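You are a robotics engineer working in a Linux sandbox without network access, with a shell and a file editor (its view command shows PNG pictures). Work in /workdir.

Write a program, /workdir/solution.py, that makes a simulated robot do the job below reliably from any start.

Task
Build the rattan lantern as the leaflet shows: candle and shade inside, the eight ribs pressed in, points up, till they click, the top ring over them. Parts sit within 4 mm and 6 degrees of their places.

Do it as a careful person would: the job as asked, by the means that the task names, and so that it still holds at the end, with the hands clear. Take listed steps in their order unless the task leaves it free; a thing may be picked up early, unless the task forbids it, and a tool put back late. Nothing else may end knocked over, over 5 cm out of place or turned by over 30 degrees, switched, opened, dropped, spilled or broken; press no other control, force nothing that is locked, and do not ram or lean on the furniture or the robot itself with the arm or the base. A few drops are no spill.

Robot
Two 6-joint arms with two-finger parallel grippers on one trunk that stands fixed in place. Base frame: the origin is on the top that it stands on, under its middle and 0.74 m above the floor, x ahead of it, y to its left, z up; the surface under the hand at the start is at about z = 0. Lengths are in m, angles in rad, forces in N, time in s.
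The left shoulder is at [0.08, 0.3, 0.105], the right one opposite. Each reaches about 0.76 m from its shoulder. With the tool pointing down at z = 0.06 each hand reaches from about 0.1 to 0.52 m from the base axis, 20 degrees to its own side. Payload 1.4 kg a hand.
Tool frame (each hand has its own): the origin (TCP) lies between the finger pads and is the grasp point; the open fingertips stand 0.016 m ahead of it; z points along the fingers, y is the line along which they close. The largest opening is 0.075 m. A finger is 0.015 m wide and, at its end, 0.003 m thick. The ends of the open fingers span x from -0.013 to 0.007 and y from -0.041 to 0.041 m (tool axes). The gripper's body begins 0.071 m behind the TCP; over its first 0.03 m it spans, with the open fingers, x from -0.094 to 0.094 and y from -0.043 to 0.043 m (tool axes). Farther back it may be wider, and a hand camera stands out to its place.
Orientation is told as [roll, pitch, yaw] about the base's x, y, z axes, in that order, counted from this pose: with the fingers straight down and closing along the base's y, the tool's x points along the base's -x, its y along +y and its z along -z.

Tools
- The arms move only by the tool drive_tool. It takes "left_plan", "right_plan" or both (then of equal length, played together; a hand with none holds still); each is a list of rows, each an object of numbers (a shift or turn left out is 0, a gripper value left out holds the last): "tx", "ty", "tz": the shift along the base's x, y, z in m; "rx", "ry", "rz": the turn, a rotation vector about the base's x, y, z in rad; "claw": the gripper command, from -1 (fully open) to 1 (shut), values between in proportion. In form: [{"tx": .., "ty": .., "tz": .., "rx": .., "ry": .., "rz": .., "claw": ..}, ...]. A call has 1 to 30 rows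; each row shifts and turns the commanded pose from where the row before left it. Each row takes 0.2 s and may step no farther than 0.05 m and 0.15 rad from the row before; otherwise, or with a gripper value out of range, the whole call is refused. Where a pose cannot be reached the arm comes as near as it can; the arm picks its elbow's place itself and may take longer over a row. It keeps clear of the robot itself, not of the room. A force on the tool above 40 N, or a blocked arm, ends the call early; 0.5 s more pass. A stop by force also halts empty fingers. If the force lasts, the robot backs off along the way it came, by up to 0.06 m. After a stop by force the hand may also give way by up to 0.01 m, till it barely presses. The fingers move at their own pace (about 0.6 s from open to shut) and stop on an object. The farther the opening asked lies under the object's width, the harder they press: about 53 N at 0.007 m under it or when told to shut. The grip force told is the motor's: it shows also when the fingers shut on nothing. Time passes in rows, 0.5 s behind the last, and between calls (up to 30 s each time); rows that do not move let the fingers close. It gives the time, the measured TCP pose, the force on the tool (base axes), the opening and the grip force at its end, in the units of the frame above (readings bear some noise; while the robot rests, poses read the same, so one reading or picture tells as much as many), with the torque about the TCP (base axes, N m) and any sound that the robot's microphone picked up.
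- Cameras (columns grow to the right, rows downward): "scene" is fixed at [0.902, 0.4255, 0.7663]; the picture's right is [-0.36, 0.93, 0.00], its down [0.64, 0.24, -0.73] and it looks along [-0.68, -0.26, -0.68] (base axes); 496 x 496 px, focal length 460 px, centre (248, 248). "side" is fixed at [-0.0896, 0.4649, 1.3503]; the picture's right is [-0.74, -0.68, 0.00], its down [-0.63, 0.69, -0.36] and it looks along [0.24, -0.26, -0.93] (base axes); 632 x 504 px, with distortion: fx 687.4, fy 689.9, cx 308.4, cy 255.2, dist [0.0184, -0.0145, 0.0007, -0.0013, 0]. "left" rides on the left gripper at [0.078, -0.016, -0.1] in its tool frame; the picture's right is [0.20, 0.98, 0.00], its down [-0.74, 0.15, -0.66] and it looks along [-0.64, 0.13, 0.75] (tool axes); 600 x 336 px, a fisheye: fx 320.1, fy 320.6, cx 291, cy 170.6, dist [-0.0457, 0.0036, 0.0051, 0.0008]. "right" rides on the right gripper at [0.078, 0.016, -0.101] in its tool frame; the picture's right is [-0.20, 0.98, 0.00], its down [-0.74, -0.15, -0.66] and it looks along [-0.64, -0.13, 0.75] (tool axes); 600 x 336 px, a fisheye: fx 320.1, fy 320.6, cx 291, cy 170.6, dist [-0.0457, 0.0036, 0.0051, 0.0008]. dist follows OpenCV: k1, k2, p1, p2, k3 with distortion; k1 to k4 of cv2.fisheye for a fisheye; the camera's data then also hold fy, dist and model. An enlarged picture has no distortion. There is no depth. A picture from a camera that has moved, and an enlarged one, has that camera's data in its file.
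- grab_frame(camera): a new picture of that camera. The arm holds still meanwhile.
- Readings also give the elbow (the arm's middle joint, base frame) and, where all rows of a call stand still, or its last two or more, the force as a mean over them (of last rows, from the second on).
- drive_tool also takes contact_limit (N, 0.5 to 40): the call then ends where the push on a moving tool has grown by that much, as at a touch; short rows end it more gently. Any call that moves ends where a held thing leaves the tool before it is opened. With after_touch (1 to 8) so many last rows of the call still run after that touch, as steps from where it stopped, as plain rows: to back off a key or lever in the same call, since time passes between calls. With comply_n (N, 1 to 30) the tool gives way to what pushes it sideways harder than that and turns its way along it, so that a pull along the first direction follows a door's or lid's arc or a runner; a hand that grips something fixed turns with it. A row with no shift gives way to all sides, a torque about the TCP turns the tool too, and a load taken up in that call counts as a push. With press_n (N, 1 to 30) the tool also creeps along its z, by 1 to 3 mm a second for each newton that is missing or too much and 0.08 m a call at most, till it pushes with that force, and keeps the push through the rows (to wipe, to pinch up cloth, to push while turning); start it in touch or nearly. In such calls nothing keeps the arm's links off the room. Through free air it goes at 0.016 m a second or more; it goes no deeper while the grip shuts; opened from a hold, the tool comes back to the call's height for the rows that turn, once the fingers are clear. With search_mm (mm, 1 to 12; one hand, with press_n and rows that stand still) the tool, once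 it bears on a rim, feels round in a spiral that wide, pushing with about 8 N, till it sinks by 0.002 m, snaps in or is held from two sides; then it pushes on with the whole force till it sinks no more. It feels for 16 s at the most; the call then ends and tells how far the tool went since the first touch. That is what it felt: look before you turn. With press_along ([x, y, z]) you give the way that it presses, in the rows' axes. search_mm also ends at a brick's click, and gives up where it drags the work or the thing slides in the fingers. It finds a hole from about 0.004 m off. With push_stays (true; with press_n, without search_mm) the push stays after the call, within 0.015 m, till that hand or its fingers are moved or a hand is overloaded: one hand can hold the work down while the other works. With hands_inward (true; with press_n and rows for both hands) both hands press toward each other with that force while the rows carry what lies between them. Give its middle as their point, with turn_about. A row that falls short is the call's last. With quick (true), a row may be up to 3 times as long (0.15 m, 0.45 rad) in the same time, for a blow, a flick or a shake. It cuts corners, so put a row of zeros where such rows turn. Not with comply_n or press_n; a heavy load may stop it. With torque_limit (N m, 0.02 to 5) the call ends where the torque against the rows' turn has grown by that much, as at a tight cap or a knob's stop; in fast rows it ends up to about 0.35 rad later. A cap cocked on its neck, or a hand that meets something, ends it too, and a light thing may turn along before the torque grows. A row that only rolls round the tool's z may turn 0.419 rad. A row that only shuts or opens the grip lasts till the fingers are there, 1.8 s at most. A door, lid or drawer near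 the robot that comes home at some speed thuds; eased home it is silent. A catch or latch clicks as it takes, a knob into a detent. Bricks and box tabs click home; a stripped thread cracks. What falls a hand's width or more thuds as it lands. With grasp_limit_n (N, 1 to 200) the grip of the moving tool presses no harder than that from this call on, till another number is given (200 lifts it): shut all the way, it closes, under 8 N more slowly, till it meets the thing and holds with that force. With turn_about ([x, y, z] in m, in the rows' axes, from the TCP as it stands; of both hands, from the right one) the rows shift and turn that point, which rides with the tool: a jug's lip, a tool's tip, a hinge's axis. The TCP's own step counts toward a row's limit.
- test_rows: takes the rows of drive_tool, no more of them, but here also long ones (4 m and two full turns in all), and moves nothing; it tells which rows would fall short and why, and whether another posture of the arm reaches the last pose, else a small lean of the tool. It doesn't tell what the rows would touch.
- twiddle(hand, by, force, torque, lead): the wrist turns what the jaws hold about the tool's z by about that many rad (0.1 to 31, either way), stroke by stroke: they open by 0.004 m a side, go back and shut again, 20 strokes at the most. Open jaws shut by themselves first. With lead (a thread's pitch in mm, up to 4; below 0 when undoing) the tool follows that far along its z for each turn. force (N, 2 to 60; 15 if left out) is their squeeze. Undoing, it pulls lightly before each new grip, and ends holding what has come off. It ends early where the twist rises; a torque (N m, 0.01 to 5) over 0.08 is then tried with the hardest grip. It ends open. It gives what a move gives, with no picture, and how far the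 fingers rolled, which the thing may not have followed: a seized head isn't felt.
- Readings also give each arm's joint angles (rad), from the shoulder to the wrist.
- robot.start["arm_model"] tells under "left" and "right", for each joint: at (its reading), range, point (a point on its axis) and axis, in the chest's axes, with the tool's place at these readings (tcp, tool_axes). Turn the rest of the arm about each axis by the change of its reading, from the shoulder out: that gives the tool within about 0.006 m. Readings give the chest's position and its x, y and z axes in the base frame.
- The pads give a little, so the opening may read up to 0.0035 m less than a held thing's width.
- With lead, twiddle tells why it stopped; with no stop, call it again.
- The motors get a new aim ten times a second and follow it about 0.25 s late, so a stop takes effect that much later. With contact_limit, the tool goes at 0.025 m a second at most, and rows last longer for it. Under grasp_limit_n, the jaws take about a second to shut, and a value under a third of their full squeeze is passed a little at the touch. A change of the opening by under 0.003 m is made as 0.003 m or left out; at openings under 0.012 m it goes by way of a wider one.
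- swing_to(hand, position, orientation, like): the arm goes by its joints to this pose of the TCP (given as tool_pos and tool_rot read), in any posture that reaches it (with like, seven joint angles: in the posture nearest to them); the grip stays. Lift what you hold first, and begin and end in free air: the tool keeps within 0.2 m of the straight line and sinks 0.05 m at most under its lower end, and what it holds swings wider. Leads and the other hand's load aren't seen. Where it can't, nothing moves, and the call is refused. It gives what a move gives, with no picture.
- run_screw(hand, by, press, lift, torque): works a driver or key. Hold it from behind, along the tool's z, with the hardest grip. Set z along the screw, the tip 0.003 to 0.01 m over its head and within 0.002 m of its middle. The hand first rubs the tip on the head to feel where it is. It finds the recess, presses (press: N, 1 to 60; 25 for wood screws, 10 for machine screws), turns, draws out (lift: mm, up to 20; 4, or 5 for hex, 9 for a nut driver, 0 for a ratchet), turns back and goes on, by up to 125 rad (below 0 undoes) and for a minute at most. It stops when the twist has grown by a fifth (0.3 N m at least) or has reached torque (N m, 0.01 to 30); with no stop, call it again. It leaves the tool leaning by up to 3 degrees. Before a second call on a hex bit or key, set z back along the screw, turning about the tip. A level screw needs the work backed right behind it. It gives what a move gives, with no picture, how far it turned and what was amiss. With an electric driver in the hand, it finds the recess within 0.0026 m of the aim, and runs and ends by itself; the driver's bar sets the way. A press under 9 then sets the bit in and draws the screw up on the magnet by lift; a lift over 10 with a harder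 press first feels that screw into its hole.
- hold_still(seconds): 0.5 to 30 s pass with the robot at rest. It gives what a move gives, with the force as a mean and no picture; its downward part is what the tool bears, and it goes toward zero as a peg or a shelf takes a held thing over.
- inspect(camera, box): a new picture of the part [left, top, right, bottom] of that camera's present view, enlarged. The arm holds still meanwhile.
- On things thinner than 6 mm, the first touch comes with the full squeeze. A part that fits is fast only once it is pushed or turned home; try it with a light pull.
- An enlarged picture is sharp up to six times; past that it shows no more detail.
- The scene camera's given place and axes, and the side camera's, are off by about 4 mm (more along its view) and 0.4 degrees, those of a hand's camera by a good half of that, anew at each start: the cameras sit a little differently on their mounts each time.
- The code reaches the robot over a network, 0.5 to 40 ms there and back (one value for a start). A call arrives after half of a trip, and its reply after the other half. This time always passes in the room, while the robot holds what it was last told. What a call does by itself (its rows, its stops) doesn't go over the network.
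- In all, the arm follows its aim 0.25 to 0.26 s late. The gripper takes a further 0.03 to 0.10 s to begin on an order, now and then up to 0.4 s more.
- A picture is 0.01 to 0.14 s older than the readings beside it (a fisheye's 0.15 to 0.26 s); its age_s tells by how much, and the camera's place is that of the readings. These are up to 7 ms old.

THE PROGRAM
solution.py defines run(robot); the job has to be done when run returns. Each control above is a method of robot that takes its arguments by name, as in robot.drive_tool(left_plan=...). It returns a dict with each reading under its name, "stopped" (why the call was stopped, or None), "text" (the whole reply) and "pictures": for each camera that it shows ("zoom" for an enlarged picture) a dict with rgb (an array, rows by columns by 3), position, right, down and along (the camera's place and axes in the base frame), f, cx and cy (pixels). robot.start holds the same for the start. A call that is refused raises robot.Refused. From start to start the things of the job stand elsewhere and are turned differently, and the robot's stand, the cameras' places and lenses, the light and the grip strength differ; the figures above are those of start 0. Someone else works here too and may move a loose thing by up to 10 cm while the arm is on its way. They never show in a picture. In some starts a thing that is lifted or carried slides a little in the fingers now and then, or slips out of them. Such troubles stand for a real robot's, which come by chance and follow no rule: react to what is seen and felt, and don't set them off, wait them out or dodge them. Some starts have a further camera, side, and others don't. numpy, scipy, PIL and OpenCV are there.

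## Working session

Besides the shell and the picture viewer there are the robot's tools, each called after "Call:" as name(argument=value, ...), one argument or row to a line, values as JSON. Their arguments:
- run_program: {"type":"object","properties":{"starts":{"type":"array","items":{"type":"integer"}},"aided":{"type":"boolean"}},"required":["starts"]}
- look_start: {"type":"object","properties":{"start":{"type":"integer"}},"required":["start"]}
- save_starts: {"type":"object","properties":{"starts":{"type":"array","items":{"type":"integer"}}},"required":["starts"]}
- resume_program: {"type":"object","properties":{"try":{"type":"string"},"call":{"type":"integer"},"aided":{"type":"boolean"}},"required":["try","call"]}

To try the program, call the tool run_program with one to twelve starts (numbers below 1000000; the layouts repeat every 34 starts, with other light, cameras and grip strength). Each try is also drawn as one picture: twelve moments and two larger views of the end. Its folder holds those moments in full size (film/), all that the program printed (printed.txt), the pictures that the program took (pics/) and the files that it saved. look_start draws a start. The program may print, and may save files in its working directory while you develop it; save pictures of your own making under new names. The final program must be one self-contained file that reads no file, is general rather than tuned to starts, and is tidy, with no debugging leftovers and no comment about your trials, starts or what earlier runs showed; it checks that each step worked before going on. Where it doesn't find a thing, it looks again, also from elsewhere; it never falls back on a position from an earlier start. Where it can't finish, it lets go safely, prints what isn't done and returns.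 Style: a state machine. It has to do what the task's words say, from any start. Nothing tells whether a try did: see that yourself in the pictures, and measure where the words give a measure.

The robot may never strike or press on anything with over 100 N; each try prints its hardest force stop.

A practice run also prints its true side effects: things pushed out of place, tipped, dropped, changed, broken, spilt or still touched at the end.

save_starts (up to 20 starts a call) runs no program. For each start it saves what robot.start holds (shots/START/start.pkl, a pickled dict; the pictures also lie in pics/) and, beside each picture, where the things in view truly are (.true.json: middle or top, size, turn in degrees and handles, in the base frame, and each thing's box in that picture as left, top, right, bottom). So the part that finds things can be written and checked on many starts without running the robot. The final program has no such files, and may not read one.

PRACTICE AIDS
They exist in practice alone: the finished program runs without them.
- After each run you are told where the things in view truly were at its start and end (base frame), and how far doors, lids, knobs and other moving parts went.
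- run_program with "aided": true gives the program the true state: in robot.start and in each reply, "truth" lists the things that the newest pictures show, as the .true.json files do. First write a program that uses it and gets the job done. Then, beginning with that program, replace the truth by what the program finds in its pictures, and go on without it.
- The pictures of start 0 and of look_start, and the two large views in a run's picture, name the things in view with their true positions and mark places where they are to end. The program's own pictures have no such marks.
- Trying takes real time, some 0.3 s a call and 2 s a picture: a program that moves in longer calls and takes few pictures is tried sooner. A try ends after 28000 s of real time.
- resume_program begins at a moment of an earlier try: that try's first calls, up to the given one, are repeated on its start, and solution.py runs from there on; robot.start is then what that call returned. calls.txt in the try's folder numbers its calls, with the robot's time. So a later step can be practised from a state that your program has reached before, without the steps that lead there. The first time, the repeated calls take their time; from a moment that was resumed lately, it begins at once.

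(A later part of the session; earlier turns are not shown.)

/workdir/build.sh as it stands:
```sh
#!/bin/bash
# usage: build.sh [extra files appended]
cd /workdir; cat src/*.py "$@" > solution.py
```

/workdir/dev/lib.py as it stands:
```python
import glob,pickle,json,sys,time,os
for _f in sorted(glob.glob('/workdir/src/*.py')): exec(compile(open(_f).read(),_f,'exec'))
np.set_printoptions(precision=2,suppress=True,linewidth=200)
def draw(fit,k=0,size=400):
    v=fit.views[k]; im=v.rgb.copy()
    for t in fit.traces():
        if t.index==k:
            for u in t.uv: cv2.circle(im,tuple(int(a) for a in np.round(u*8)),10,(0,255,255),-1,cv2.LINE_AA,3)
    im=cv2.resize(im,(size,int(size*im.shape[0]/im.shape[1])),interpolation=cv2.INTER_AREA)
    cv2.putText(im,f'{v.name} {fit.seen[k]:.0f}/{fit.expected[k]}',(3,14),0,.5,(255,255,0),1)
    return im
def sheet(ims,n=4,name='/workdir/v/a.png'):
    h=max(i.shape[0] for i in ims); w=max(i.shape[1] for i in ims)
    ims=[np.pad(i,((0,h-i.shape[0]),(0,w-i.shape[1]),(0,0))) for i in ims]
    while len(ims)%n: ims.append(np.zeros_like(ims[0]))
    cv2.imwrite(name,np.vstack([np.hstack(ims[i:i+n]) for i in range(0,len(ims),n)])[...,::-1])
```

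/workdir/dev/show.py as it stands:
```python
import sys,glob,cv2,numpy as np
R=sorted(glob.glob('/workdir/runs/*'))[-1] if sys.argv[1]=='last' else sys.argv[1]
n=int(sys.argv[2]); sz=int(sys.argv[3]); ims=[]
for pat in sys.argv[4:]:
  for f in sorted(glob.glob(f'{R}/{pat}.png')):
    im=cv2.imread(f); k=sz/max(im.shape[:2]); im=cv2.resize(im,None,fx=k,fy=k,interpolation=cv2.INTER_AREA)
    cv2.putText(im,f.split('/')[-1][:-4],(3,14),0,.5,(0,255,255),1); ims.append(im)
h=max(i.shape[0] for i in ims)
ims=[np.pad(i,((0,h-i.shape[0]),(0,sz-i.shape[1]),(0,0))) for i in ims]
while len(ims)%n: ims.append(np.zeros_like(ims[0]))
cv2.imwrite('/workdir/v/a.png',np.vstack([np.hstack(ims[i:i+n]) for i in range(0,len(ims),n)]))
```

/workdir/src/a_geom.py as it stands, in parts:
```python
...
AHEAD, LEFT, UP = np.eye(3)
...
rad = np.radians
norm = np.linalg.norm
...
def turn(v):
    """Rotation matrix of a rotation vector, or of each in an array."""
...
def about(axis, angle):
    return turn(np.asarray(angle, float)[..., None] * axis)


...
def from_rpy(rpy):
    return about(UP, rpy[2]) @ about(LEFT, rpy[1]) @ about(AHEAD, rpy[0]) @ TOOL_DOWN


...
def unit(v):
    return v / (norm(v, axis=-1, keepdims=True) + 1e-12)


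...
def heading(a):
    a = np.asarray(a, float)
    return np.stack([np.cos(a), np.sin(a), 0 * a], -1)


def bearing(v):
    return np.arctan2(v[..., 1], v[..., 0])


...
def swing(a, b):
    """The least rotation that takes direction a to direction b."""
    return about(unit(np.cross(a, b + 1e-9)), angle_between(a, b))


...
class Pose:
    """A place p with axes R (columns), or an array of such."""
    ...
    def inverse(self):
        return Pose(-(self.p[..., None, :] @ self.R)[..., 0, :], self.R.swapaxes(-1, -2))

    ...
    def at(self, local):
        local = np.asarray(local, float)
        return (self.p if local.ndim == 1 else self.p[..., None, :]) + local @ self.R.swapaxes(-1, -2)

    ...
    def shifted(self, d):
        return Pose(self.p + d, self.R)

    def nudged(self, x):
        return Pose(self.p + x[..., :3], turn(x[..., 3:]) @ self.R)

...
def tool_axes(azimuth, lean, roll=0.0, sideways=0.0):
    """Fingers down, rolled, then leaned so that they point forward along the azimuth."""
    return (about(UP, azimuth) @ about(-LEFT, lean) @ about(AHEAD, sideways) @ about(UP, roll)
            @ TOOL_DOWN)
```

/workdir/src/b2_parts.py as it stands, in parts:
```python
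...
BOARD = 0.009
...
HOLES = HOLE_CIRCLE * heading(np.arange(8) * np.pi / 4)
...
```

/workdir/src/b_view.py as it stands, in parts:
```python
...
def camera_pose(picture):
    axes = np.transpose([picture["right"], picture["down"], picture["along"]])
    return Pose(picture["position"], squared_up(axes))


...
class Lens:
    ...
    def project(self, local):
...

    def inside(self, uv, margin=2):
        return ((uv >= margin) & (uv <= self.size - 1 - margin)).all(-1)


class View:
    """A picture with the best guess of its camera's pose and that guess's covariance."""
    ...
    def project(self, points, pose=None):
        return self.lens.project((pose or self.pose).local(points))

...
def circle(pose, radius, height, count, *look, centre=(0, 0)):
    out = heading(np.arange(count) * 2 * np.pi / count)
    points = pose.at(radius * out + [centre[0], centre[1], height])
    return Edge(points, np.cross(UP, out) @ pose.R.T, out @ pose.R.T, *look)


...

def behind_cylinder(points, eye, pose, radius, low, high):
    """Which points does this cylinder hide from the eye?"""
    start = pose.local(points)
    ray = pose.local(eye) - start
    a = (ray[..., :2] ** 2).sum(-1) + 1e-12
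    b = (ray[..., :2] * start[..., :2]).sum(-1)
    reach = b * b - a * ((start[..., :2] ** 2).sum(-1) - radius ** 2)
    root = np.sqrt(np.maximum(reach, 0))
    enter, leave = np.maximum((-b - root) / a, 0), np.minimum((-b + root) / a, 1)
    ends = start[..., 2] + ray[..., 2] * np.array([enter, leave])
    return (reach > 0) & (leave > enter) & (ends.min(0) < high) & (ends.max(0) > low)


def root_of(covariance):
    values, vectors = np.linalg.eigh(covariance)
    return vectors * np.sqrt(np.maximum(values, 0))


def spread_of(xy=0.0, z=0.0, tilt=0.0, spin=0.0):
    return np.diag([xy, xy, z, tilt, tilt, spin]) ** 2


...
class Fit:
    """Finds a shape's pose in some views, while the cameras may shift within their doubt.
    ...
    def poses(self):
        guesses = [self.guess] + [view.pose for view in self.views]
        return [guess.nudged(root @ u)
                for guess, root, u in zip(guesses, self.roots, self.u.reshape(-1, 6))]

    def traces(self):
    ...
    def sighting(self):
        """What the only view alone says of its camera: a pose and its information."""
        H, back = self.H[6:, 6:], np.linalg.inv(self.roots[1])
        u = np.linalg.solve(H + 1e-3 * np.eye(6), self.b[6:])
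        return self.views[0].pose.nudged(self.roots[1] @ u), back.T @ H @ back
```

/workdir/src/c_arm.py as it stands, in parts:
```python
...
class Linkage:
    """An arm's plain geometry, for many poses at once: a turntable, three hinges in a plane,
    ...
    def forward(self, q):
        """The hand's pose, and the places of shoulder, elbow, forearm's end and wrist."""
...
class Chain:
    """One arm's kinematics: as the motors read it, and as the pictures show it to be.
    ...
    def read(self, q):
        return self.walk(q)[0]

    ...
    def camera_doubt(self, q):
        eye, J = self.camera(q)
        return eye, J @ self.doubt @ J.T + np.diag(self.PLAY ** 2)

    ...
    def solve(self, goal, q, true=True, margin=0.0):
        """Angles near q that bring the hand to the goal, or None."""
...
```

Call:
run_program(
  starts=[17],
)

```text
start 17: the program ran to its end; ended at 26 s after 16 calls; force stops 0; side effects: none; picture: runs/009_start17/film.png
truly, at the start (base frame, m): battery candle middle [0.196, 0.197, 0.047], turned -23.0 degrees; woven shade middle [0.267, 0.508, 0.062], turned -45.0 degrees; top ring middle [0.402, 0.314, 0.017], turned 92.0 degrees; cane rib middle [0.285, -0.04, 0.084], turned -90.0 degrees; cane rib middle [0.285, -0.095, 0.084], turned -90.0 degrees; cane rib middle [0.285, -0.15, 0.084], turned -90.0 degrees; cane rib middle [0.285, -0.205, 0.084], turned -90.0 degrees; cane rib middle [0.37, -0.04, 0.084], turned -90.0 degrees; cane rib middle [0.37, -0.095, 0.084], turned -90.0 degrees; cane rib middle [0.37, -0.15, 0.084], turned -90.0 degrees; cane rib middle [0.37, -0.205, 0.084], turned -90.0 degrees; lantern base middle [0.32, 0.15, 0.024], turned -90.0 degrees; lantern work board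 middle [0.34, 0.15, 0.018], turned -90.0 degrees; leaflet middle [0.607, 0.096, 0.133], turned -93.0 degrees; teal work t-shirt middle [0.466, 0.698, 0.046], its own corners (two of the hem, then the upper outer ends) [[0.509, 0.797, 0.002], [0.49, 0.765, 0.002], [0.426, 0.795, 0.031], [0.44, 0.794, 0.004]], the middle of its top edge [0.445, 0.64, 0.079], 12% lying open
truly, at the end (base frame, m): battery candle middle [0.196, 0.197, 0.047], turned -23.0 degrees; woven shade middle [0.267, 0.508, 0.062], turned -45.0 degrees; top ring middle [0.402, 0.314, 0.017], turned 92.0 degrees; cane rib middle [0.285, -0.04, 0.084], turned -90.0 degrees; cane rib middle [0.285, -0.095, 0.084], turned -90.0 degrees; cane rib middle [0.285, -0.15, 0.084], turned -90.0 degrees; cane rib middle [0.285, -0.205, 0.084], turned -90.0 degrees; cane rib middle [0.37, -0.04, 0.084], turned -90.0 degrees; cane rib middle [0.37, -0.095, 0.084], turned -90.0 degrees; cane rib middle [0.37, -0.15, 0.084], turned -90.0 degrees; cane rib middle [0.37, -0.205, 0.084], turned -90.0 degrees; lantern base middle [0.32, 0.15, 0.024], turned -90.0 degrees; lantern work board middle [0.34, 0.15, 0.018], turned -90.0 degrees; leaflet middle [0.607, 0.096, 0.133], turned -93.0 degrees
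scene 0.9076923076923077 [-0.2601 -0.2828  0.8484]
side 0.6341039692900956 [ 0.1498 -1.1037  0.4465]
0 side 0.9997559249643043
[-0.03450778 -0.63254744 -0.07766417]
1 side 0.999804425725563
[ 0.91231318  0.00486807 -0.069103  ]
2 side 0.999804425725563
[ 0.91196123  0.0081375  -0.06723978]
3 side 0.9979173411531834
[0.00481093 0.01567603 0.36525243]
4 side 0.9998161654085259
[-0.84286459 -0.01522062 -0.08620846]
```

```bash
cd /workdir && python3 dev/show.py last 3 640 'g[0-3]' 'g4'
```

```text
(no output)
```

View /workdir/v/a.png

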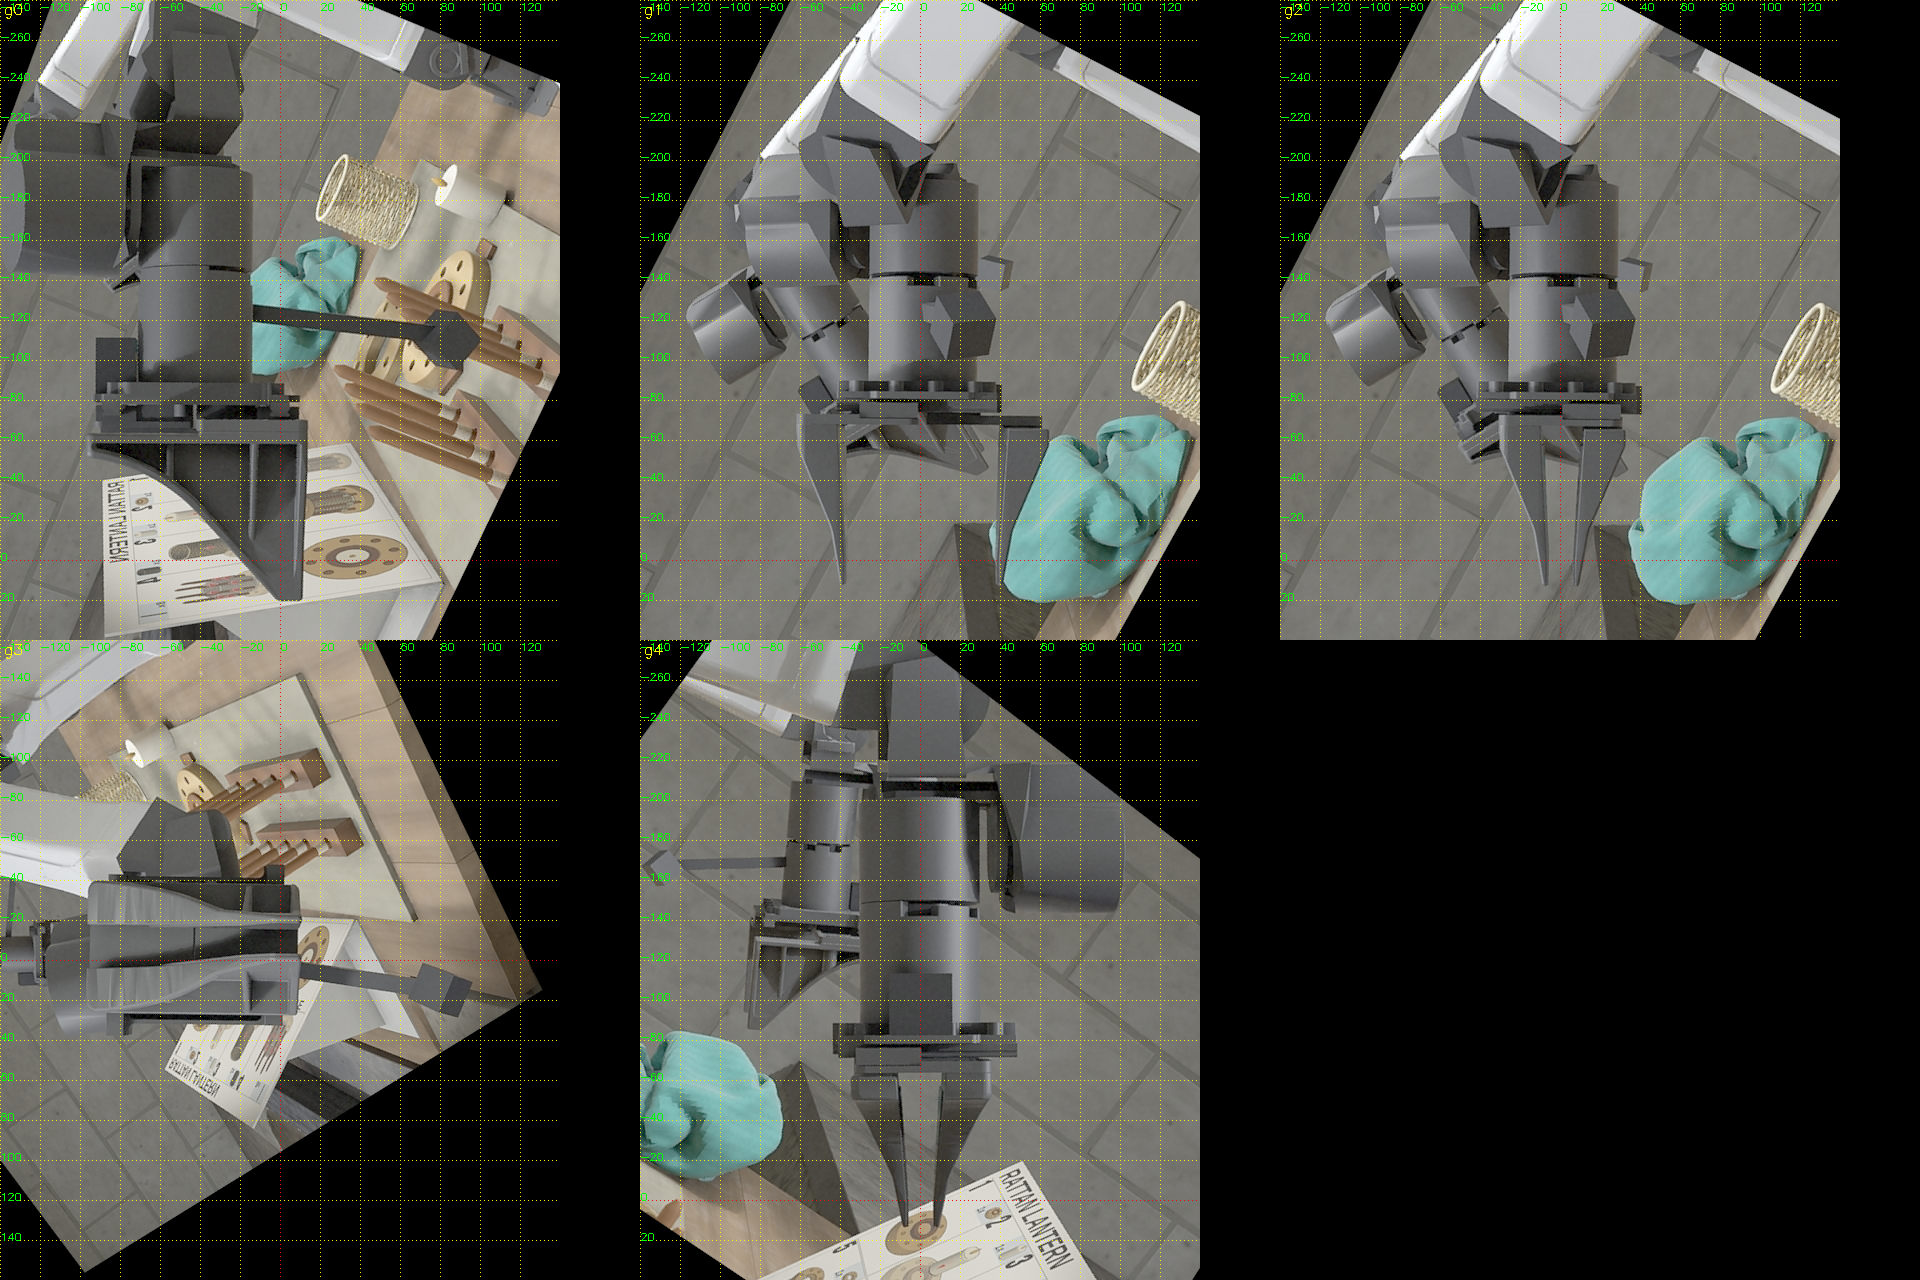

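```bash
cd /workdir
python3 - <<'EOF'
import json,glob,numpy as np
rows=[]
for n in range(34):
    T={}
    for f in glob.glob(f'/workdir/shots/{n}/pics/*.true.json'):
        for t in json.load(open(f))['things']: T[t['name']]=t
    b=np.array(T['lantern base']['centre'][:2]); L=T.get('leaflet'); S=T.get('teal work t-shirt')
    r=lambda t:(np.round((np.array(t['centre'][:2])-b)*100).astype(int).tolist()) if t else None
    print(n,b.tolist(),'leaf',r(L),L and int(L['yaw']),'shirt',r(S),S and np.round((np.array(S['corners'])[:,:2].min(0)-b)*100).astype(int).tolist(),'c',r(T.get('battery candle')),'s',r(T.get('woven shade')),'r',r(T.get('top ring')), [k for k in T if k not in('lantern base','leaflet','teal work t-shirt','battery candle','woven shade','top ring','cane rib','lantern work board')])
EOF
```

```text
0 [0.32, 0.15] leaf [31, 8] -88 shirt [15, 55] [3, 46] c [-7, 23] s [-9, 36] r [8, 19] []
1 [0.32, 0.15] leaf [27, -1] -90 shirt [15, 55] [3, 46] c [-18, 3] s [-8, 34] r [8, 19] []
2 [0.32, 0.15] leaf [31, 7] -91 shirt [15, 55] [3, 46] c [-12, 28] s [-1, 34] r [8, 19] []
3 [0.32, 0.15] leaf [28, -8] -90 shirt [15, 55] [3, 46] c [-6, 23] s [-4, 44] r [8, 19] []
4 [0.32, 0.15] leaf [31, 9] -86 shirt [15, 55] [3, 46] c [-10, 20] s [-9, 35] r [8, 19] []
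5 [0.32, 0.15] leaf [31, 6] -91 shirt [15, 55] [3, 46] c [-11, 27] s [-1, 34] r [8, 19] []
6 [0.32, 0.15] leaf [29, 8] -87 shirt [15, 55] [3, 46] c [-5, 19] s [-1, 34] r [8, 19] []
7 [0.32, 0.15] leaf [30, 2] -93 shirt [15, 55] [3, 46] c [-4, 15] s [-7, 38] r [8, 19] []
8 [0.32, 0.15] leaf [29, -6] -92 shirt [15, 55] [3, 46] c [-19, 29] s [-1, 34] r [5, 18] []
9 [0.32, 0.15] leaf [28, 4] -90 shirt [15, 55] [3, 46] c [-12, 9] s [-2, 35] r [8, 19] []
10 [0.32, 0.15] leaf [28, 5] -89 shirt [15, 55] [3, 46] c [4, 35] s [-11, 31] r [7, 22] []
11 [0.32, 0.15] leaf [29, 6] -93 shirt [15, 55] [3, 46] c [-8, 23] s [-6, 36] r [8, 19] []
12 [0.32, -0.15] leaf None None shirt [15, 55] [3, 46] c [-16, 14] s [-11, 34] r [4, 27] []
13 [0.32, 0.15] leaf [29, 3] -91 shirt [15, 55] [3, 46] c [-5, 14] s [-7, 39] r [8, 19] []
14 [0.32, 0.15] leaf [30, -3] -95 shirt [15, 55] [3, 46] c [-5, 12] s [-6, 36] r [8, 19] []
15 [0.32, 0.15] leaf [29, -6] -88 shirt [15, 55] [3, 46] c [-16, 10] s [-10, 33] r [8, 19] ['small brown carton left bottom flap']
16 [0.32, 0.15] leaf [28, 0] -89 shirt [15, 55] [3, 46] c [-12, 26] s [-1, 36] r [3, 19] []
17 [0.32, 0.15] leaf [29, -5] -93 shirt [15, 55] [3, 46] c [-12, 5] s [-5, 36] r [8, 16] []
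18 [0.32, 0.15] leaf [30, -1] -94 shirt [15, 55] [3, 46] c [-16, 8] s [-5, 43] r [8, 19] []
19 [0.32, 0.1] leaf [28, -2] -92 shirt [15, 55] [3, 46] c [-8, 25] s [-8, 37] r [8, 19] []
20 [0.32, 0.15] leaf [30, 10] -90 shirt [15, 55] [3, 46] c [-10, 23] s [-6, 36] r [8, 19] []
21 [0.32, 0.15] leaf [29, 6] -88 shirt [15, 55] [3, 46] c [-10, 23] s [-10, 35] r [5, 26] []
22 [0.32, 0.15] leaf [31, 0] -92 shirt [15, 55] [3, 46] c [-12, 23] s [-1, 34] r [8, 19] []
23 [0.32, 0.15] leaf [30, -4] -88 shirt [15, 55] [3, 46] c [-8, 20] s [-1, 36] r [8, 19] []
24 [0.32, 0.15] leaf [29, 5] -87 shirt [15, 55] [3, 46] c [-8, 22] s [-2, 36] r [8, 19] []
25 [0.32, 0.15] leaf [29, -6] -85 shirt [15, 55] [3, 46] c [-6, 20] s [-5, 40] r [7, 17] []
26 [0.27, 0.15] leaf [32, -2] -90 shirt [15, 55] [3, 46] c [-7, 22] s [-7, 40] r [6, 17] []
27 [0.32, 0.15] leaf [30, 4] -88 shirt [15, 55] [3, 46] c [-11, 22] s [-6, 34] r [8, 19] []
28 [0.32, 0.05] leaf [31, 5] -90 shirt [15, 55] [3, 46] c [-12, 10] s [-7, 32] r [8, 19] []
29 [0.32, 0.05] leaf [28, -6] -92 shirt [15, 55] [3, 46] c [-16, 18] s [-11, 31] r [7, 24] []
30 [0.32, 0.15] leaf [28, -6] -92 shirt [15, 55] [3, 46] c [-12, 21] s [-7, 42] r [7, 20] []
31 [0.32, 0.15] leaf [30, -5] -87 shirt [15, 55] [3, 46] c [-10, 20] s [-5, 35] r [9, 18] []
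32 [0.32, 0.15] leaf [30, -4] -91 shirt [15, 55] [3, 46] c [0, 34] s [-11, 33] r [8, 19] []
33 [0.32, 0.15] leaf [29, 8] -92 shirt [15, 55] [3, 46] c [-6, 22] s [-5, 36] r [8, 19] []
```

```bash
cd /workdir && python3 - <<'EOF'
p='src/b_view.py'; s=open(p).read()
i=s.index('def behind_cylinder'); j=s.index('def root_of')
s=s[:i]+s[j:]
s=s.replace('''    def inside(self, uv, margin=2):''','''    def ray(self, uv):
        """About the direction in which a pixel looks."""
        xy = (uv - self.centre) / self.f
        r = norm(xy, axis=-1, keepdims=True)
        t = r if self.model == "fisheye" else np.arctan(r)
        return np.concatenate([unit(xy) * np.sin(t), np.cos(t)], -1)

    def inside(self, uv, margin=2):''')
open(p,'w').write(s)
EOF
cat > src/b1_space.py <<'EOF'
# ---------------------------------------------------------------- solids
# Each tells how far points lie from it, and which points it hides from an eye.

class Drum:
    """A cylinder along its pose's z, or with a bore a tube."""

    def __init__(self, pose, radius, low, high, bore=None):
        self.pose, self.radius, self.low, self.high, self.bore = pose, radius, low, high, bore

    def distance(self, points):
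        local = self.pose.local(points)
        r = np.hypot(local[..., 0], local[..., 1])
        out = r - self.radius if self.bore is None else np.maximum(r - self.radius, self.bore - r)
        beyond = np.maximum(self.low - local[..., 2], local[..., 2] - self.high)
        return np.where((out > 0) & (beyond > 0), np.hypot(out, beyond), np.maximum(out, beyond))

    def hides(self, points, eye):
        start = self.pose.local(points)
        ray = self.pose.local(eye) - start
        ends = (np.array([self.low, self.high]) - start[..., 2:]) / (ray[..., 2:] + 1e-12)
        enter, leave = np.maximum(ends.min(-1), 0), np.minimum(ends.max(-1), 1)

        def radius_at(t):
            return norm(start[..., :2] + t[..., None] * ray[..., :2], axis=-1)

        nearest = -(start * ray)[..., :2].sum(-1) / ((ray[..., :2] ** 2).sum(-1) + 1e-12)
        crossing = (leave > enter) & (radius_at(np.clip(nearest, enter, leave)) < self.radius)
        return crossing & (np.maximum(radius_at(enter), radius_at(leave)) > (self.bore or 0))


class Block:
    def __init__(self, pose, low, high):
        self.pose, self.corners = pose, np.array([low, high], float)

    def distance(self, points):
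        local = self.pose.local(points)
        out = np.maximum(self.corners[0] - local, local - self.corners[1])
        return norm(np.maximum(out, 0), axis=-1) + np.minimum(out.max(-1), 0)

    def hides(self, points, eye):
        start = self.pose.local(points)
        ray = self.pose.local(eye) - start + 1e-12
        first, second = ((corner - start) / ray for corner in self.corners)
        enter, leave = np.minimum(first, second).max(-1), np.maximum(first, second).min(-1)
        return np.minimum(leave, 1) > np.maximum(enter, 0)


class Balls:
    def __init__(self, centres, radii):
        self.centres, self.radii = centres, radii

    def squares(self, points):
        return ((points ** 2).sum(-1, keepdims=True) - 2 * points @ self.centres.T
                + (self.centres ** 2).sum(1))

    def distance(self, points):
        return (np.sqrt(np.abs(self.squares(points))) - self.radii).min(-1)

    def hides(self, points, eye):
        """The last stretch to the eye is left out: that is the camera's own housing."""
        ray, length = unit(eye - points), norm(eye - points, axis=-1, keepdims=True)
        along = ray @ self.centres.T - (ray * points).sum(-1, keepdims=True)
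        t = np.clip(along, 0, length - 0.04)
        return (self.squares(points) - 2 * t * along + t * t < (self.radii + 0.003) ** 2).any(-1)


def hidden_by(solids, points, eye):
    return np.any([solid.hides(points, eye) for solid in solids], axis=0)


EOF
cat > src/d_rig.py <<'EOF'
# ---------------------------------------------------------------- driving and looking

OPEN_WIDTH = 0.075
ROW_KEYS = ("tx", "ty", "tz", "rx", "ry", "rz")

# Balls that fill a finger (x, z, radius) and the rest of the hand (x, y, z, radius), in mm.
FINGER = np.array([(-2, 14, 2), (5, 14, 2), (-10, 4, 2.5), (-2, 4, 2.5), (5, 4, 2.5),
                   (-20, -7, 3), (-8, -7, 3), (4, -7, 3), (-31, -19, 4), (-19, -19, 4),
                   (-8, -19, 4), (3, -19, 4), (-43, -34, 7), (-28, -34, 7), (-13, -34, 7),
                   (1, -34, 7), (-60, -54, 12), (-32, -54, 12), (-4, -54, 12), (-85, -63, 12)]) / 1e3
PALM = np.array([(x, y, -80, 14) for x in (-82, -56, -30, -5) for y in (-31, 0, 31)]
                + [(-44, 0, z, 32) for z in (-110, -145, -180)] + [(-82, 0, -100, 18)]) / 1e3


class Trouble(Exception):
    """A step did not go as planned; the text tells what was seen or felt."""


class Arm:
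    """Poses here are true ones; only aim and reading are in the motors' terms."""

    def __init__(self, rig, side):
        self.rig, self.side = rig, side
        self.chain = Chain(rig.robot.start, side)
        self.linkage = Linkage(self.chain)
        self.foot = self.linkage.foot
        cube = self.chain.mount.at([0, 0, -0.011])
        stalk = np.linspace([-0.015, 0, -0.125], cube, 8)
        self.palm = np.vstack([PALM, np.c_[stalk, [0.006] * 7 + [0.02]]])
        self.load = np.zeros((0, 4))
        self.note(rig.robot.start)
        self.aim = self.reading

    def note(self, reply):
        side = self.side
        self.reading = Pose(reply[side + "_tool_pos"], from_rpy(reply[side + "_tool_rot"]))
        self.width, self.force = reply[side + "_grip_width"], np.array(reply[side + "_force"])
        q = np.array(reply[side + "_joint angles"])[self.chain.used]
        exact = self.chain.solve(self.reading, q, true=False, margin=-0.05)
        self.q = q if exact is None else exact

    @property
    def hand(self):
        return self.chain.hand(self.q)

    def azimuth(self, point):
        return bearing(point - self.foot)

    def hand_balls(self, width=None):
        """The hand as balls (x, y, z, radius) in its own frame."""
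        x, z, r = FINGER.T
        y = (self.width if width is None else width) / 2 + r
        return np.vstack([np.c_[x, y, z, r], np.c_[x, -y, z, r], self.palm])

    def balls(self, hands, width=None, load=None):
        """The arm with its hand and load as balls, for each of these hand poses."""
        joints = self.linkage.forward(self.linkage.inverse(hands)[0])[1]
        shoulder, elbow, knuckle, wrist = np.moveaxis(joints, -2, 0)
        motor = wrist + 0.066 * unit(np.cross(wrist - knuckle, np.cross(UP, wrist - self.foot)))
        links = [*np.linspace(elbow, knuckle, 6), *np.linspace(shoulder, elbow, 5)[2:4], motor]
        own = np.vstack([self.hand_balls(width), self.load if load is None else load])
        return (np.concatenate([np.stack(links, -2), hands.at(own[:, :3])], -2),
                np.r_[[0.058] + [0.046] * 8, own[:, 3]])

    def solid(self):
        return Balls(*self.balls(self.hand))

    def clearance(self, hands, solids, width=None, load=None):
        """For each hand pose, the least gap to the solids, the other arm and the arm's own foot."""
        centres, radii = self.balls(hands, width, load)
        solids = solids + [self.rig.other(self).solid()]
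        gaps = np.min([solid.distance(centres) for solid in solids], axis=0) - radii
        own = Drum(Pose(self.foot), 0.06, 0, 0.25).distance(centres[..., 9:, :]) - radii[9:]
        return np.minimum(gaps.min(-1), own.min(-1))

    def angles_for(self, hand):
        q = self.chain.solve(hand, self.linkage.inverse(hand)[0])
        if q is None:
            raise Trouble(f"the {self.side} arm cannot reach a pose")
        return q

    def send(self, aims, opening=None, **options):
        """Command these read poses, one a row; the reply of the last call."""
        rows = []
        for aim in aims:
            rows.append(dict(zip(ROW_KEYS, map(float, self.aim.gap(aim)))))
            self.aim = aim
        if opening is not None:
            rows[0]["claw"] = float(np.clip(1 - 2 * opening / OPEN_WIDTH, -1, 1))
        for first in range(0, len(rows), 30):
            plan = {self.side + "_plan": rows[first:first + 30]}
            reply = self.rig.note(self.rig.robot.drive_tool(**plan, **options))
            if reply["stopped"] or "out of reach" in reply["text"]:
                self.aim = self.reading
                break
        return reply

    def grip(self, opening, **options):
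        return self.send([self.aim], opening, **options)

    def move(self, *goals, step=0.025, opening=None, **options):
        """Go in straight lines through these poses."""
        aims = [self.aim]
        for goal in goals:
            start = aims[-1]
            gap = start.gap(self.chain.read(self.angles_for(goal)))
            count = int(max(norm(gap[:3]) / step, norm(gap[3:]) / min(0.12, 6 * step))) + 1
            aims += [start.nudged(gap * k / count) for k in range(1, count + 1)]
        return self.send(aims[1:], opening, **options)

    def route(self, goal, solids, width=None):
        """Hand poses between which the joints can sweep freely to the goal, or None."""
        start, end = self.linkage.inverse(self.hand)[0], self.linkage.inverse(goal)[0]
        low, high = self.linkage.limits.T + [[0.1], [-0.1]]

        def gaps(angles):
            return self.clearance(self.linkage.forward(angles)[0], solids, width)

        at_ends = gaps(np.array([start, end]))

        def free(corners):
            way = np.vstack([np.linspace(a, b, int(np.abs(b - a).max() / 0.04) + 2)
                             for a, b in zip(corners, corners[1:])])
            off = np.abs(way[:, None] - [start, end]).max(-1)
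            wanted = np.minimum((at_ends - 0.003 + 0.04 * off).min(-1), 0.025)
            return all((gaps(way[k::4]) > wanted[k::4]).all() for k in range(min(4, len(way))))

        random = np.random.default_rng(1)
        for trial in range(300):
            scatter = (0.12 + trial / 400) * np.array([1, 1, 1, 1, 0.6, 0.6])
            vias = [start + (end - start) * t + scatter * random.standard_normal(6)
                    for t in ([0.5], [0.1, 0.9])[trial % 2] if trial]
            vias = [np.clip(via, low, high) for via in vias]
            if free([start, *vias, end]):
                return [self.linkage.forward(via)[0] for via in vias] + [goal]
        return None

    def travel(self, goal, solids, opening=None):
        """Go to the goal round the solids."""
        stops = self.route(goal, solids, max(self.width, opening or 0))
        if stops is None:
            raise Trouble(f"the {self.side} arm has no free way")
        aims, start = [], self.q
        for end in map(self.angles_for, stops):
            hands = self.linkage.forward(np.linspace(start, end, 9))[0]
            gaps = np.array([hands[k].gap(hands[k + 1]) for k in range(8)])
            count = int(8 * max(norm(gaps[:, :3], axis=1).max() / 0.04,
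                                norm(gaps[:, 3:], axis=1).max() / 0.12)) + 1
            shares = np.r_[0.4, np.arange(1, count), count - 0.3, count] / count
            aims += [self.chain.read(start + (end - start) * t) for t in shares]
            start = end
        reply = self.send(aims, opening)
        if reply["stopped"]:
            raise Trouble(f"the {self.side} arm was stopped on its way: {reply['stopped']}")

    def vantages(self, needed, welcome, solids, distance, elevation, unlike=(), count=12000):
        """Hand poses from which its camera sees the needed points, the best first.

        It counts to see the welcome points too, to be near the given distance and elevation,
        and to look from another side than the eyes in unlike.
        """
        random = np.random.default_rng(len(self.chain.sightings))
        points, middle = np.vstack([needed, welcome]), np.mean(needed, axis=0)
        lens, mount = self.rig.lenses[self.side], self.chain.mount
        far = distance * np.exp(random.normal(0, 0.2, count))
        high = np.clip(random.normal(elevation, 0.25, count), 0.15, 1.55)
        around, spin = random.uniform(-np.pi, np.pi, (2, count))
        out = np.cos(high)[:, None] * heading(around) + np.sin(high)[:, None] * UP
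        rays = lens.ray(random.uniform([0.2, 0.12], [0.8, 0.4], (count, 2)) * lens.size)
        eyes = Pose(middle + far[:, None] * out, about(out, spin) @ swing(rays, -out))
        hands = eyes @ mount.inverse
        angles, room = self.linkage.inverse(hands)
        cost = (2 * np.log(far / distance) ** 2 + (high - elevation) ** 2
                + 0.05 * np.abs(angles - self.q).sum(-1) + 0.05 * (angles[:, 4] - np.pi / 2) ** 2)
        for eye in unlike:
            cost += (out @ unit(eye - middle)) ** 4
        keep = np.flatnonzero(room > 0.12)
        keep = keep[np.argsort(cost[keep])[:1200]]
        hands, eyes, cost = hands[keep], eyes[keep], cost[keep]
        local = hands.inverse.at(points)
        own = np.vstack([self.hand_balls(), self.load])
        seen = (lens.inside(lens.project(mount.local(local)), 12)
                & ~Balls(own[:, :3], own[:, 3]).hides(local, mount.p)
                & ~hidden_by(solids + [self.rig.other(self).solid()], points, eyes.p[:, None]))
        cost += 4 * (1 - seen[:, :len(needed)].mean(1)) + 1 - seen.mean(1)
        best = np.argsort(cost)[:400]
        best = best[self.clearance(hands[best], solids) > 0.03]
        return [(cost[k], hands[k]) for k in best[:5]]


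class Rig:
    """The robot with its two arms and its cameras."""

    def __init__(self, robot):
        self.robot = robot
        self.arms = {side: Arm(self, side) for side in ("left", "right")}
        pictures = robot.start["pictures"]
        self.lenses = {name: Lens(picture) for name, picture in pictures.items()}
        self.fixed = {name: (camera_pose(picture), spread_of(0.005, 0.005, 0.007, 0.007))
                      for name, picture in pictures.items() if name not in self.arms}

    def other(self, arm):
        return self.arms["left" if arm.side == "right" else "right"]

    def note(self, reply):
        for arm in self.arms.values():
            arm.note(reply)
        return reply

    def eye(self, name):
        if name in self.fixed:
            return self.fixed[name]
        arm = self.arms[name]
        return arm.chain.camera_doubt(arm.q)

    def view(self, name, picture):
        angles = self.arms[name].q if name in self.arms else None
        return View(name, picture, *self.eye(name), angles)

    def frame(self, name):
        return self.view(name, self.robot.grab_frame(camera=name)["pictures"][name])

    def zoom(self, name, points, margin=0.01):
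        """An enlarged view of the space round these points; None if that is out of sight."""
        eye, lens = self.eye(name)[0], self.lenses[name]
        cloud = np.reshape(points, (-1, 1, 3)) + margin * np.vstack([np.eye(3), -np.eye(3)])
        local = eye.local(cloud.reshape(-1, 3))
        uv = lens.project(local[local[:, 2] > 0.02])
        if lens.inside(uv).sum() < 0.25 * len(local):
            return None
        low, high = np.maximum(uv.min(0), 0), np.minimum(uv.max(0), lens.size)
        side = np.minimum(max((high - low).max(), lens.size.max() / 6), lens.size)
        low = np.clip((low + high - side) / 2, 0, lens.size - side)
        box = [int(v) for v in (*low, *(low + side))]
        return self.view(name, self.robot.inspect(camera=name, box=box)["pictures"]["zoom"])

    def learn(self, fit):
        """Better a camera's pose from a fit of its one view to something that is known."""
        view = fit.views[0]
        eye, firmness = fit.sighting()
        if view.name in self.arms:
            self.arms[view.name].chain.learn(view.angles, eye, firmness)
        else:
            pose, doubt = self.fixed[view.name]
            doubt = np.linalg.inv(np.linalg.inv(doubt) + firmness)
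            self.fixed[view.name] = pose.nudged(doubt @ firmness @ pose.gap(eye)), doubt


EOF
cat > dev/x_common.py <<'EOF'
import pickle,sys,types
_m=sys.modules.setdefault('<run_path>',types.ModuleType('<run_path>'))
def save(v,name):
    if v is not None: cv2.imwrite(name+'.png',v.rgb[...,::-1])
def say(tag,r,s='right'):
    extra={k:v for k,v in r.items() if k not in('pictures','truth','text','t') and not k.startswith(('left_','right_','chest')) and 'joints allow' not in k and v is not None}
    print(tag,'F',r[s+'_force'],'w',r[s+'_grip_width'],extra)
def raise_arms(rig):
    for a in rig.arms.values():
        h=a.hand; az=a.azimuth(h.p)
        a.move(Pose(h.p+[0,0,.025],turn(-np.cross(UP,heading(az))*rad(6))@h.R),Pose(h.p*[1,1,0]+[0,0,.24],turn(-np.cross(UP,heading(az))*rad(28))@h.R))
class Counting:
    def __init__(s,robot,n=0): s.r=robot; s.n=n; s.start=robot.start; s.Refused=robot.Refused
    def __getattr__(s,k):
        f=getattr(s.r,k)
        def g(**kw): s.n+=1; return f(**kw)
        return g
def _mod():
    m=sys.modules.setdefault('<run_path>',types.ModuleType('<run_path>')); m.__dict__.update({k:v for k,v in globals().items() if isinstance(v,type)})
def keep(obj,rig,name):
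    _mod(); r=rig.robot; rig.robot=None
    pickle.dump((obj,r.n),open(name+'.pkl','wb')); rig.robot=r; print('KEPT',name,'call',r.n)
def restore(path):
    _mod(); return pickle.load(open(path,'rb'))
def mm(x): return np.round(np.asarray(x)*1e3,1).tolist()
def draw(fit,k=0):
    v=fit.views[k]; im=v.rgb.copy()
    for t in fit.traces():
        if t.index==k:
            for u in t.uv: cv2.circle(im,tuple(int(a) for a in np.round(u*8)),10,(0,255,255),-1,cv2.LINE_AA,3)
    return im
def anchored(rig,name,B,pts,margin,hidden):
    v=rig.zoom(name,pts,margin)
    if v is None: return None
    F=Fit([v],base_shape,B,np.zeros((6,6)),hidden)
    if F.support<.45: print('weak',name,F.support); return None
    v.base=draw(F); v.pose=F.poses()[1]; v.doubt=F.eye_doubts[0]+spread_of(.00005,.00005,.0001,.0001)
    return v
def see_rib(rig,B,hole,guess,doubt,tag,names=('left','scene','side')):
    arms=[a.solid() for a in rig.arms.values()]
    hid=lambda p,e: hidden_by(arms+[Drum(guess,.009,0,.15)],p,e)
    vs=[anchored(rig,n,B,[hole,hole+[0,0,.05],(hole+B.p+[0,0,.023])/2],.035,hid) for n in names]
    vs=[v for v in vs if v is not None]
    hid2=lambda p,e: (p[:,2]<hole[2]-.0005)|hidden_by(arms,p,e)
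    F=Fit(vs,rib_shape,guess,doubt,hid2)
    for k,v in enumerate(vs):
        im=draw(F,k); m=(v.base!=v.rgb).any(2); im[m]=v.base[m]; cv2.imwrite(f'{tag}_{v.name}.png',im[...,::-1])
    print(tag,'foot-hole',mm(F.pose.p-hole),'axis',np.round(np.degrees(F.pose.z[:2]),1),'sd',mm(np.sqrt(np.diag(F.doubt))[:5]),'seen',np.round(F.seen/np.maximum(F.expected,1),2))
    return F
def rough_solids(B):
    return [Block(Pose([0,0,0]),[-1,-1,-1],[1,1,.009]),Block(Pose(B.p+[.165,0,0],about(LEFT,.28)),[0,-.4,0],[.3,.4,.28]),Block(B,[-.05,-.37,0],[.065,-.18,.15]),
      Drum(Pose([.196,.197,0]),.025,0,.085),Drum(Pose([.267,.508,0]),.046,0,.115),Drum(Pose([0,0,0]),.05,0,.6)]
def calibrate(rig,side,B,solids,n):
    a=rig.arms[side]; eyes=[]; holes=B.at(HOLES+[0,0,.023])
    for k in range(n):
        c,h=a.vantages(holes,holes[:0],solids,.27,rad(55),eyes)[0]
        a.travel(h,solids)
        v=rig.zoom(side,holes,.045 if not a.chain.sightings else .02); eyes.append(v.pose.p)
        arms=[x.solid() for x in rig.arms.values()]
        F=Fit([v],base_shape,B,np.zeros((6,6)),lambda p,e:hidden_by(arms,p,e)); print(side,round(c,2),mm(v.pose.p-B.p),round(F.support,2),mm(v.pose.gap(F.poses()[1])))
        if F.support>.5: rig.learn(F)
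EOF
cat > dev/e4.py <<'EOF'
def run(robot):
    robot=Counting(robot)
    rig=Rig(robot); B=Pose([.32,.15,BOARD]); a=rig.arms['right']; l=rig.arms['left']
    raise_arms(rig); S=rough_solids(B)
    for n in rig.fixed:
        F=Fit([rig.zoom(n,B.at(HOLES+[0,0,.023]),.03)],base_shape,B,np.zeros((6,6))); print(n,F.support); rig.learn(F)
    home=l.hand
    calibrate(rig,'left',B,S,4)
    l.travel(Pose([.25,.5,.26],tool_axes(l.azimuth(np.array([.25,.5,.26])),rad(35))),S)
    calibrate(rig,'right',B,S,4)
    top=np.array([.285,-.205,.140]); R=tool_axes(a.azimuth(top),rad(45))
    g=Pose(top,R)
    a.travel(g.shifted([0,0,.06]),S,opening=.03)
    a.move(g,step=.01); a.grip(0)
    a.move(g.shifted([0,0,.04]),step=.01); a.move(g.shifted([0,0,.17]))
    hole=B.at(HOLES[5])+[0,0,.023]; H=Pose(hole+[0,0,.131+.008],tool_axes(a.azimuth(hole),rad(45)))
    a.move(H.shifted([0,0,.14]),H)
    c,h=l.vantages(hole+np.outer([.001,.02,.05],UP),B.at(HOLES+[0,0,.024]),S,.22,rad(35),[e[0].p for e in rig.fixed.values()])[0]
    print('obs',c); l.travel(h,S); print(mm(rig.eye('left')[0].p-hole))
    keep((rig,B,hole),rig,'hover')
    guess=Pose(a.hand.p-[0,0,.131])
    F=see_rib(rig,B,hole,guess,spread_of(.004,.003,.03),'m0')
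    print('guess',mm(guess.p-hole))
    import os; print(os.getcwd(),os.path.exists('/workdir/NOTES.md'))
EOF
./build.sh dev/x_common.py dev/e4.py; python3 - <<'EOF'
exec(open('/workdir/dev/lib.py').read()); exec(open('/workdir/dev/x_common.py').read())
class R: start=pickle.load(open('/workdir/shots/17/start.pkl','rb'))
rig=Rig(R); B=Pose([.32,.15,BOARD]); S=rough_solids(B); holes=B.at(HOLES+[0,0,.023])
for a in rig.arms.values():
    t=time.time(); v=a.vantages(holes,holes[:0],S,.27,rad(55)); print(time.time()-t,[(round(c,2),h.p) for c,h in v])
    t=time.time(); r=a.route(v[0][1],S); print(time.time()-t,r and [h.p for h in r])
    c,r=a.balls(a.hand); print(c[:9])
EOF
```

```text
0.19887280464172363 [(np.float64(0.09), array([0.29, 0.2 , 0.15])), (np.float64(0.1), array([0.27, 0.23, 0.15])), (np.float64(0.1), array([0.27, 0.22, 0.15])), (np.float64(0.1), array([0.25, 0.12, 0.15])), (np.float64(0.1), array([0.22, 0.06, 0.17]))]
0.00963449478149414 [array([0.29, 0.2 , 0.15])]
[[0.19 0.3  0.34]
 [0.24 0.3  0.35]
 [0.29 0.3  0.36]
 [0.34 0.3  0.36]
 [0.39 0.3  0.37]
 [0.44 0.3  0.37]
 [0.14 0.3  0.22]
 [0.16 0.3  0.28]
 [0.51 0.3  0.3 ]]
0.146559476852417 [(np.float64(0.13), array([0.29, 0.09, 0.15])), (np.float64(0.13), array([0.28, 0.07, 0.16])), (np.float64(0.13), array([0.28, 0.07, 0.15])), (np.float64(0.13), array([0.23, 0.14, 0.16])), (np.float64(0.14), array([0.26, 0.09, 0.16]))]
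0.016572237014770508 [array([ 0.42, -0.31,  0.14]), array([ 0.42, -0.06,  0.26]), array([0.29, 0.09, 0.15])]
[[ 0.19 -0.3   0.34]
 [ 0.24 -0.3   0.35]
 [ 0.29 -0.3   0.36]
 [ 0.34 -0.3   0.36]
 [ 0.39 -0.3   0.37]
 [ 0.44 -0.3   0.37]
 [ 0.14 -0.3   0.22]
 [ 0.16 -0.3   0.28]
 [ 0.51 -0.3   0.3 ]]
```

Call:
run_program(
  starts=[17],
)

```text
start 17: the program ran to its end; ended at 64 s after 32 calls; force stops 0; side effects: ln rib3 is still touched; picture: runs/010_start17/film.png
truly, at the start (base frame, m): battery candle middle [0.196, 0.197, 0.047], turned -23.0 degrees; woven shade middle [0.267, 0.508, 0.062], turned -45.0 degrees; top ring middle [0.402, 0.314, 0.017], turned 92.0 degrees; cane rib middle [0.285, -0.04, 0.084], turned -90.0 degrees; cane rib middle [0.285, -0.095, 0.084], turned -90.0 degrees; cane rib middle [0.285, -0.15, 0.084], turned -90.0 degrees; cane rib middle [0.285, -0.205, 0.084], turned -90.0 degrees; cane rib middle [0.37, -0.04, 0.084], turned -90.0 degrees; cane rib middle [0.37, -0.095, 0.084], turned -90.0 degrees; cane rib middle [0.37, -0.15, 0.084], turned -90.0 degrees; cane rib middle [0.37, -0.205, 0.084], turned -90.0 degrees; lantern base middle [0.32, 0.15, 0.024], turned -90.0 degrees; lantern work board middle [0.34, 0.15, 0.018], turned -90.0 degrees; leaflet middle [0.607, 0.096, 0.133], turned -93.0 degrees; teal work t-shirt middle [0.466, 0.698, 0.046], its own corners (two of the hem, then the upper outer ends) [[0.509, 0.797, 0.002], [0.49, 0.765, 0.002], [0.426, 0.795, 0.031], [0.44, 0.794, 0.004]], the middle of its top edge [0.445, 0.64, 0.079], 12% lying open
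truly, at the end (base frame, m): battery candle middle [0.196, 0.197, 0.047], turned -23.0 degrees; woven shade middle [0.267, 0.508, 0.062], turned -45.0 degrees; top ring middle [0.402, 0.314, 0.017], turned 92.0 degrees; cane rib middle [0.285, -0.04, 0.084], turned -90.0 degrees; cane rib middle [0.285, -0.095, 0.084], turned -90.0 degrees; cane rib middle [0.285, -0.15, 0.084], turned -90.0 degrees; cane rib middle [0.278, 0.107, 0.111], turned -51.0 degrees; cane rib middle [0.37, -0.04, 0.084], turned -90.0 degrees; cane rib middle [0.37, -0.095, 0.084], turned -90.0 degrees; cane rib middle [0.37, -0.15, 0.084], turned -90.0 degrees; cane rib middle [0.37, -0.205, 0.084], turned -90.0 degrees; lantern base middle [0.32, 0.15, 0.024], turned -90.0 degrees; lantern work board middle [0.34, 0.15, 0.018], turned -90.0 degrees; leaflet middle [0.607, 0.096, 0.133], turned -93.0 degrees
scene 0.9025641025641026
side 0.646996397962849
left 0.07 [-131.2, 94.1, 239.5] 0.9 [-7.1, 4.3, -4.6, -33.2, -75.2, -20.9]
left 0.2 [19.4, -145.7, 227.0] 0.82 [-1.8, 0.4, -6.5, 2.6, 14.0, -5.1]
left 0.33 [125.3, 105.5, 259.1] 0.84 [-1.6, -2.4, 1.1, -0.5, -1.0, -0.4]
left 0.71 [-238.4, -74.2, 149.0] 0.75 [-2.3, -5.6, -2.5, 4.9, 6.8, 9.0]
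right 0.15 [-166.2, -105.0, 238.1] 0.92 [-3.2, 2.6, 0.6, -7.4, -4.5, -11.9]
right 0.3 [78.2, -126.9, 206.3] 0.92 [-1.1, -2.6, -2.8, -7.1, 3.5, -3.6]
right 0.94 [104.0, -58.8, 268.6] 0.95 [0.9, -0.6, -0.2, -1.6, -2.6, -0.0]
right 0.77 [-120.9, 71.5, 180.0] 0.87 [-0.6, -1.7, -2.9, -6.8, 2.0, 8.9]
obs 0.21897109236630888
[-64.1, 181.6, 186.5]
KEPT hover call 29
m0 foot-hole [-2.0, -3.2, 6.2] axis [0.1 0.7] sd [0.1, 0.2, 0.1, 2.8, 1.7] seen [0.86 0.68 0.8 ]
guess [-0.2, -0.6, 7.0]
/workdir/runs/010_start17 True
```

```bash
cd /workdir && python3 dev/show.py last 3 600 'm0*'
```

```text
(no output)
```

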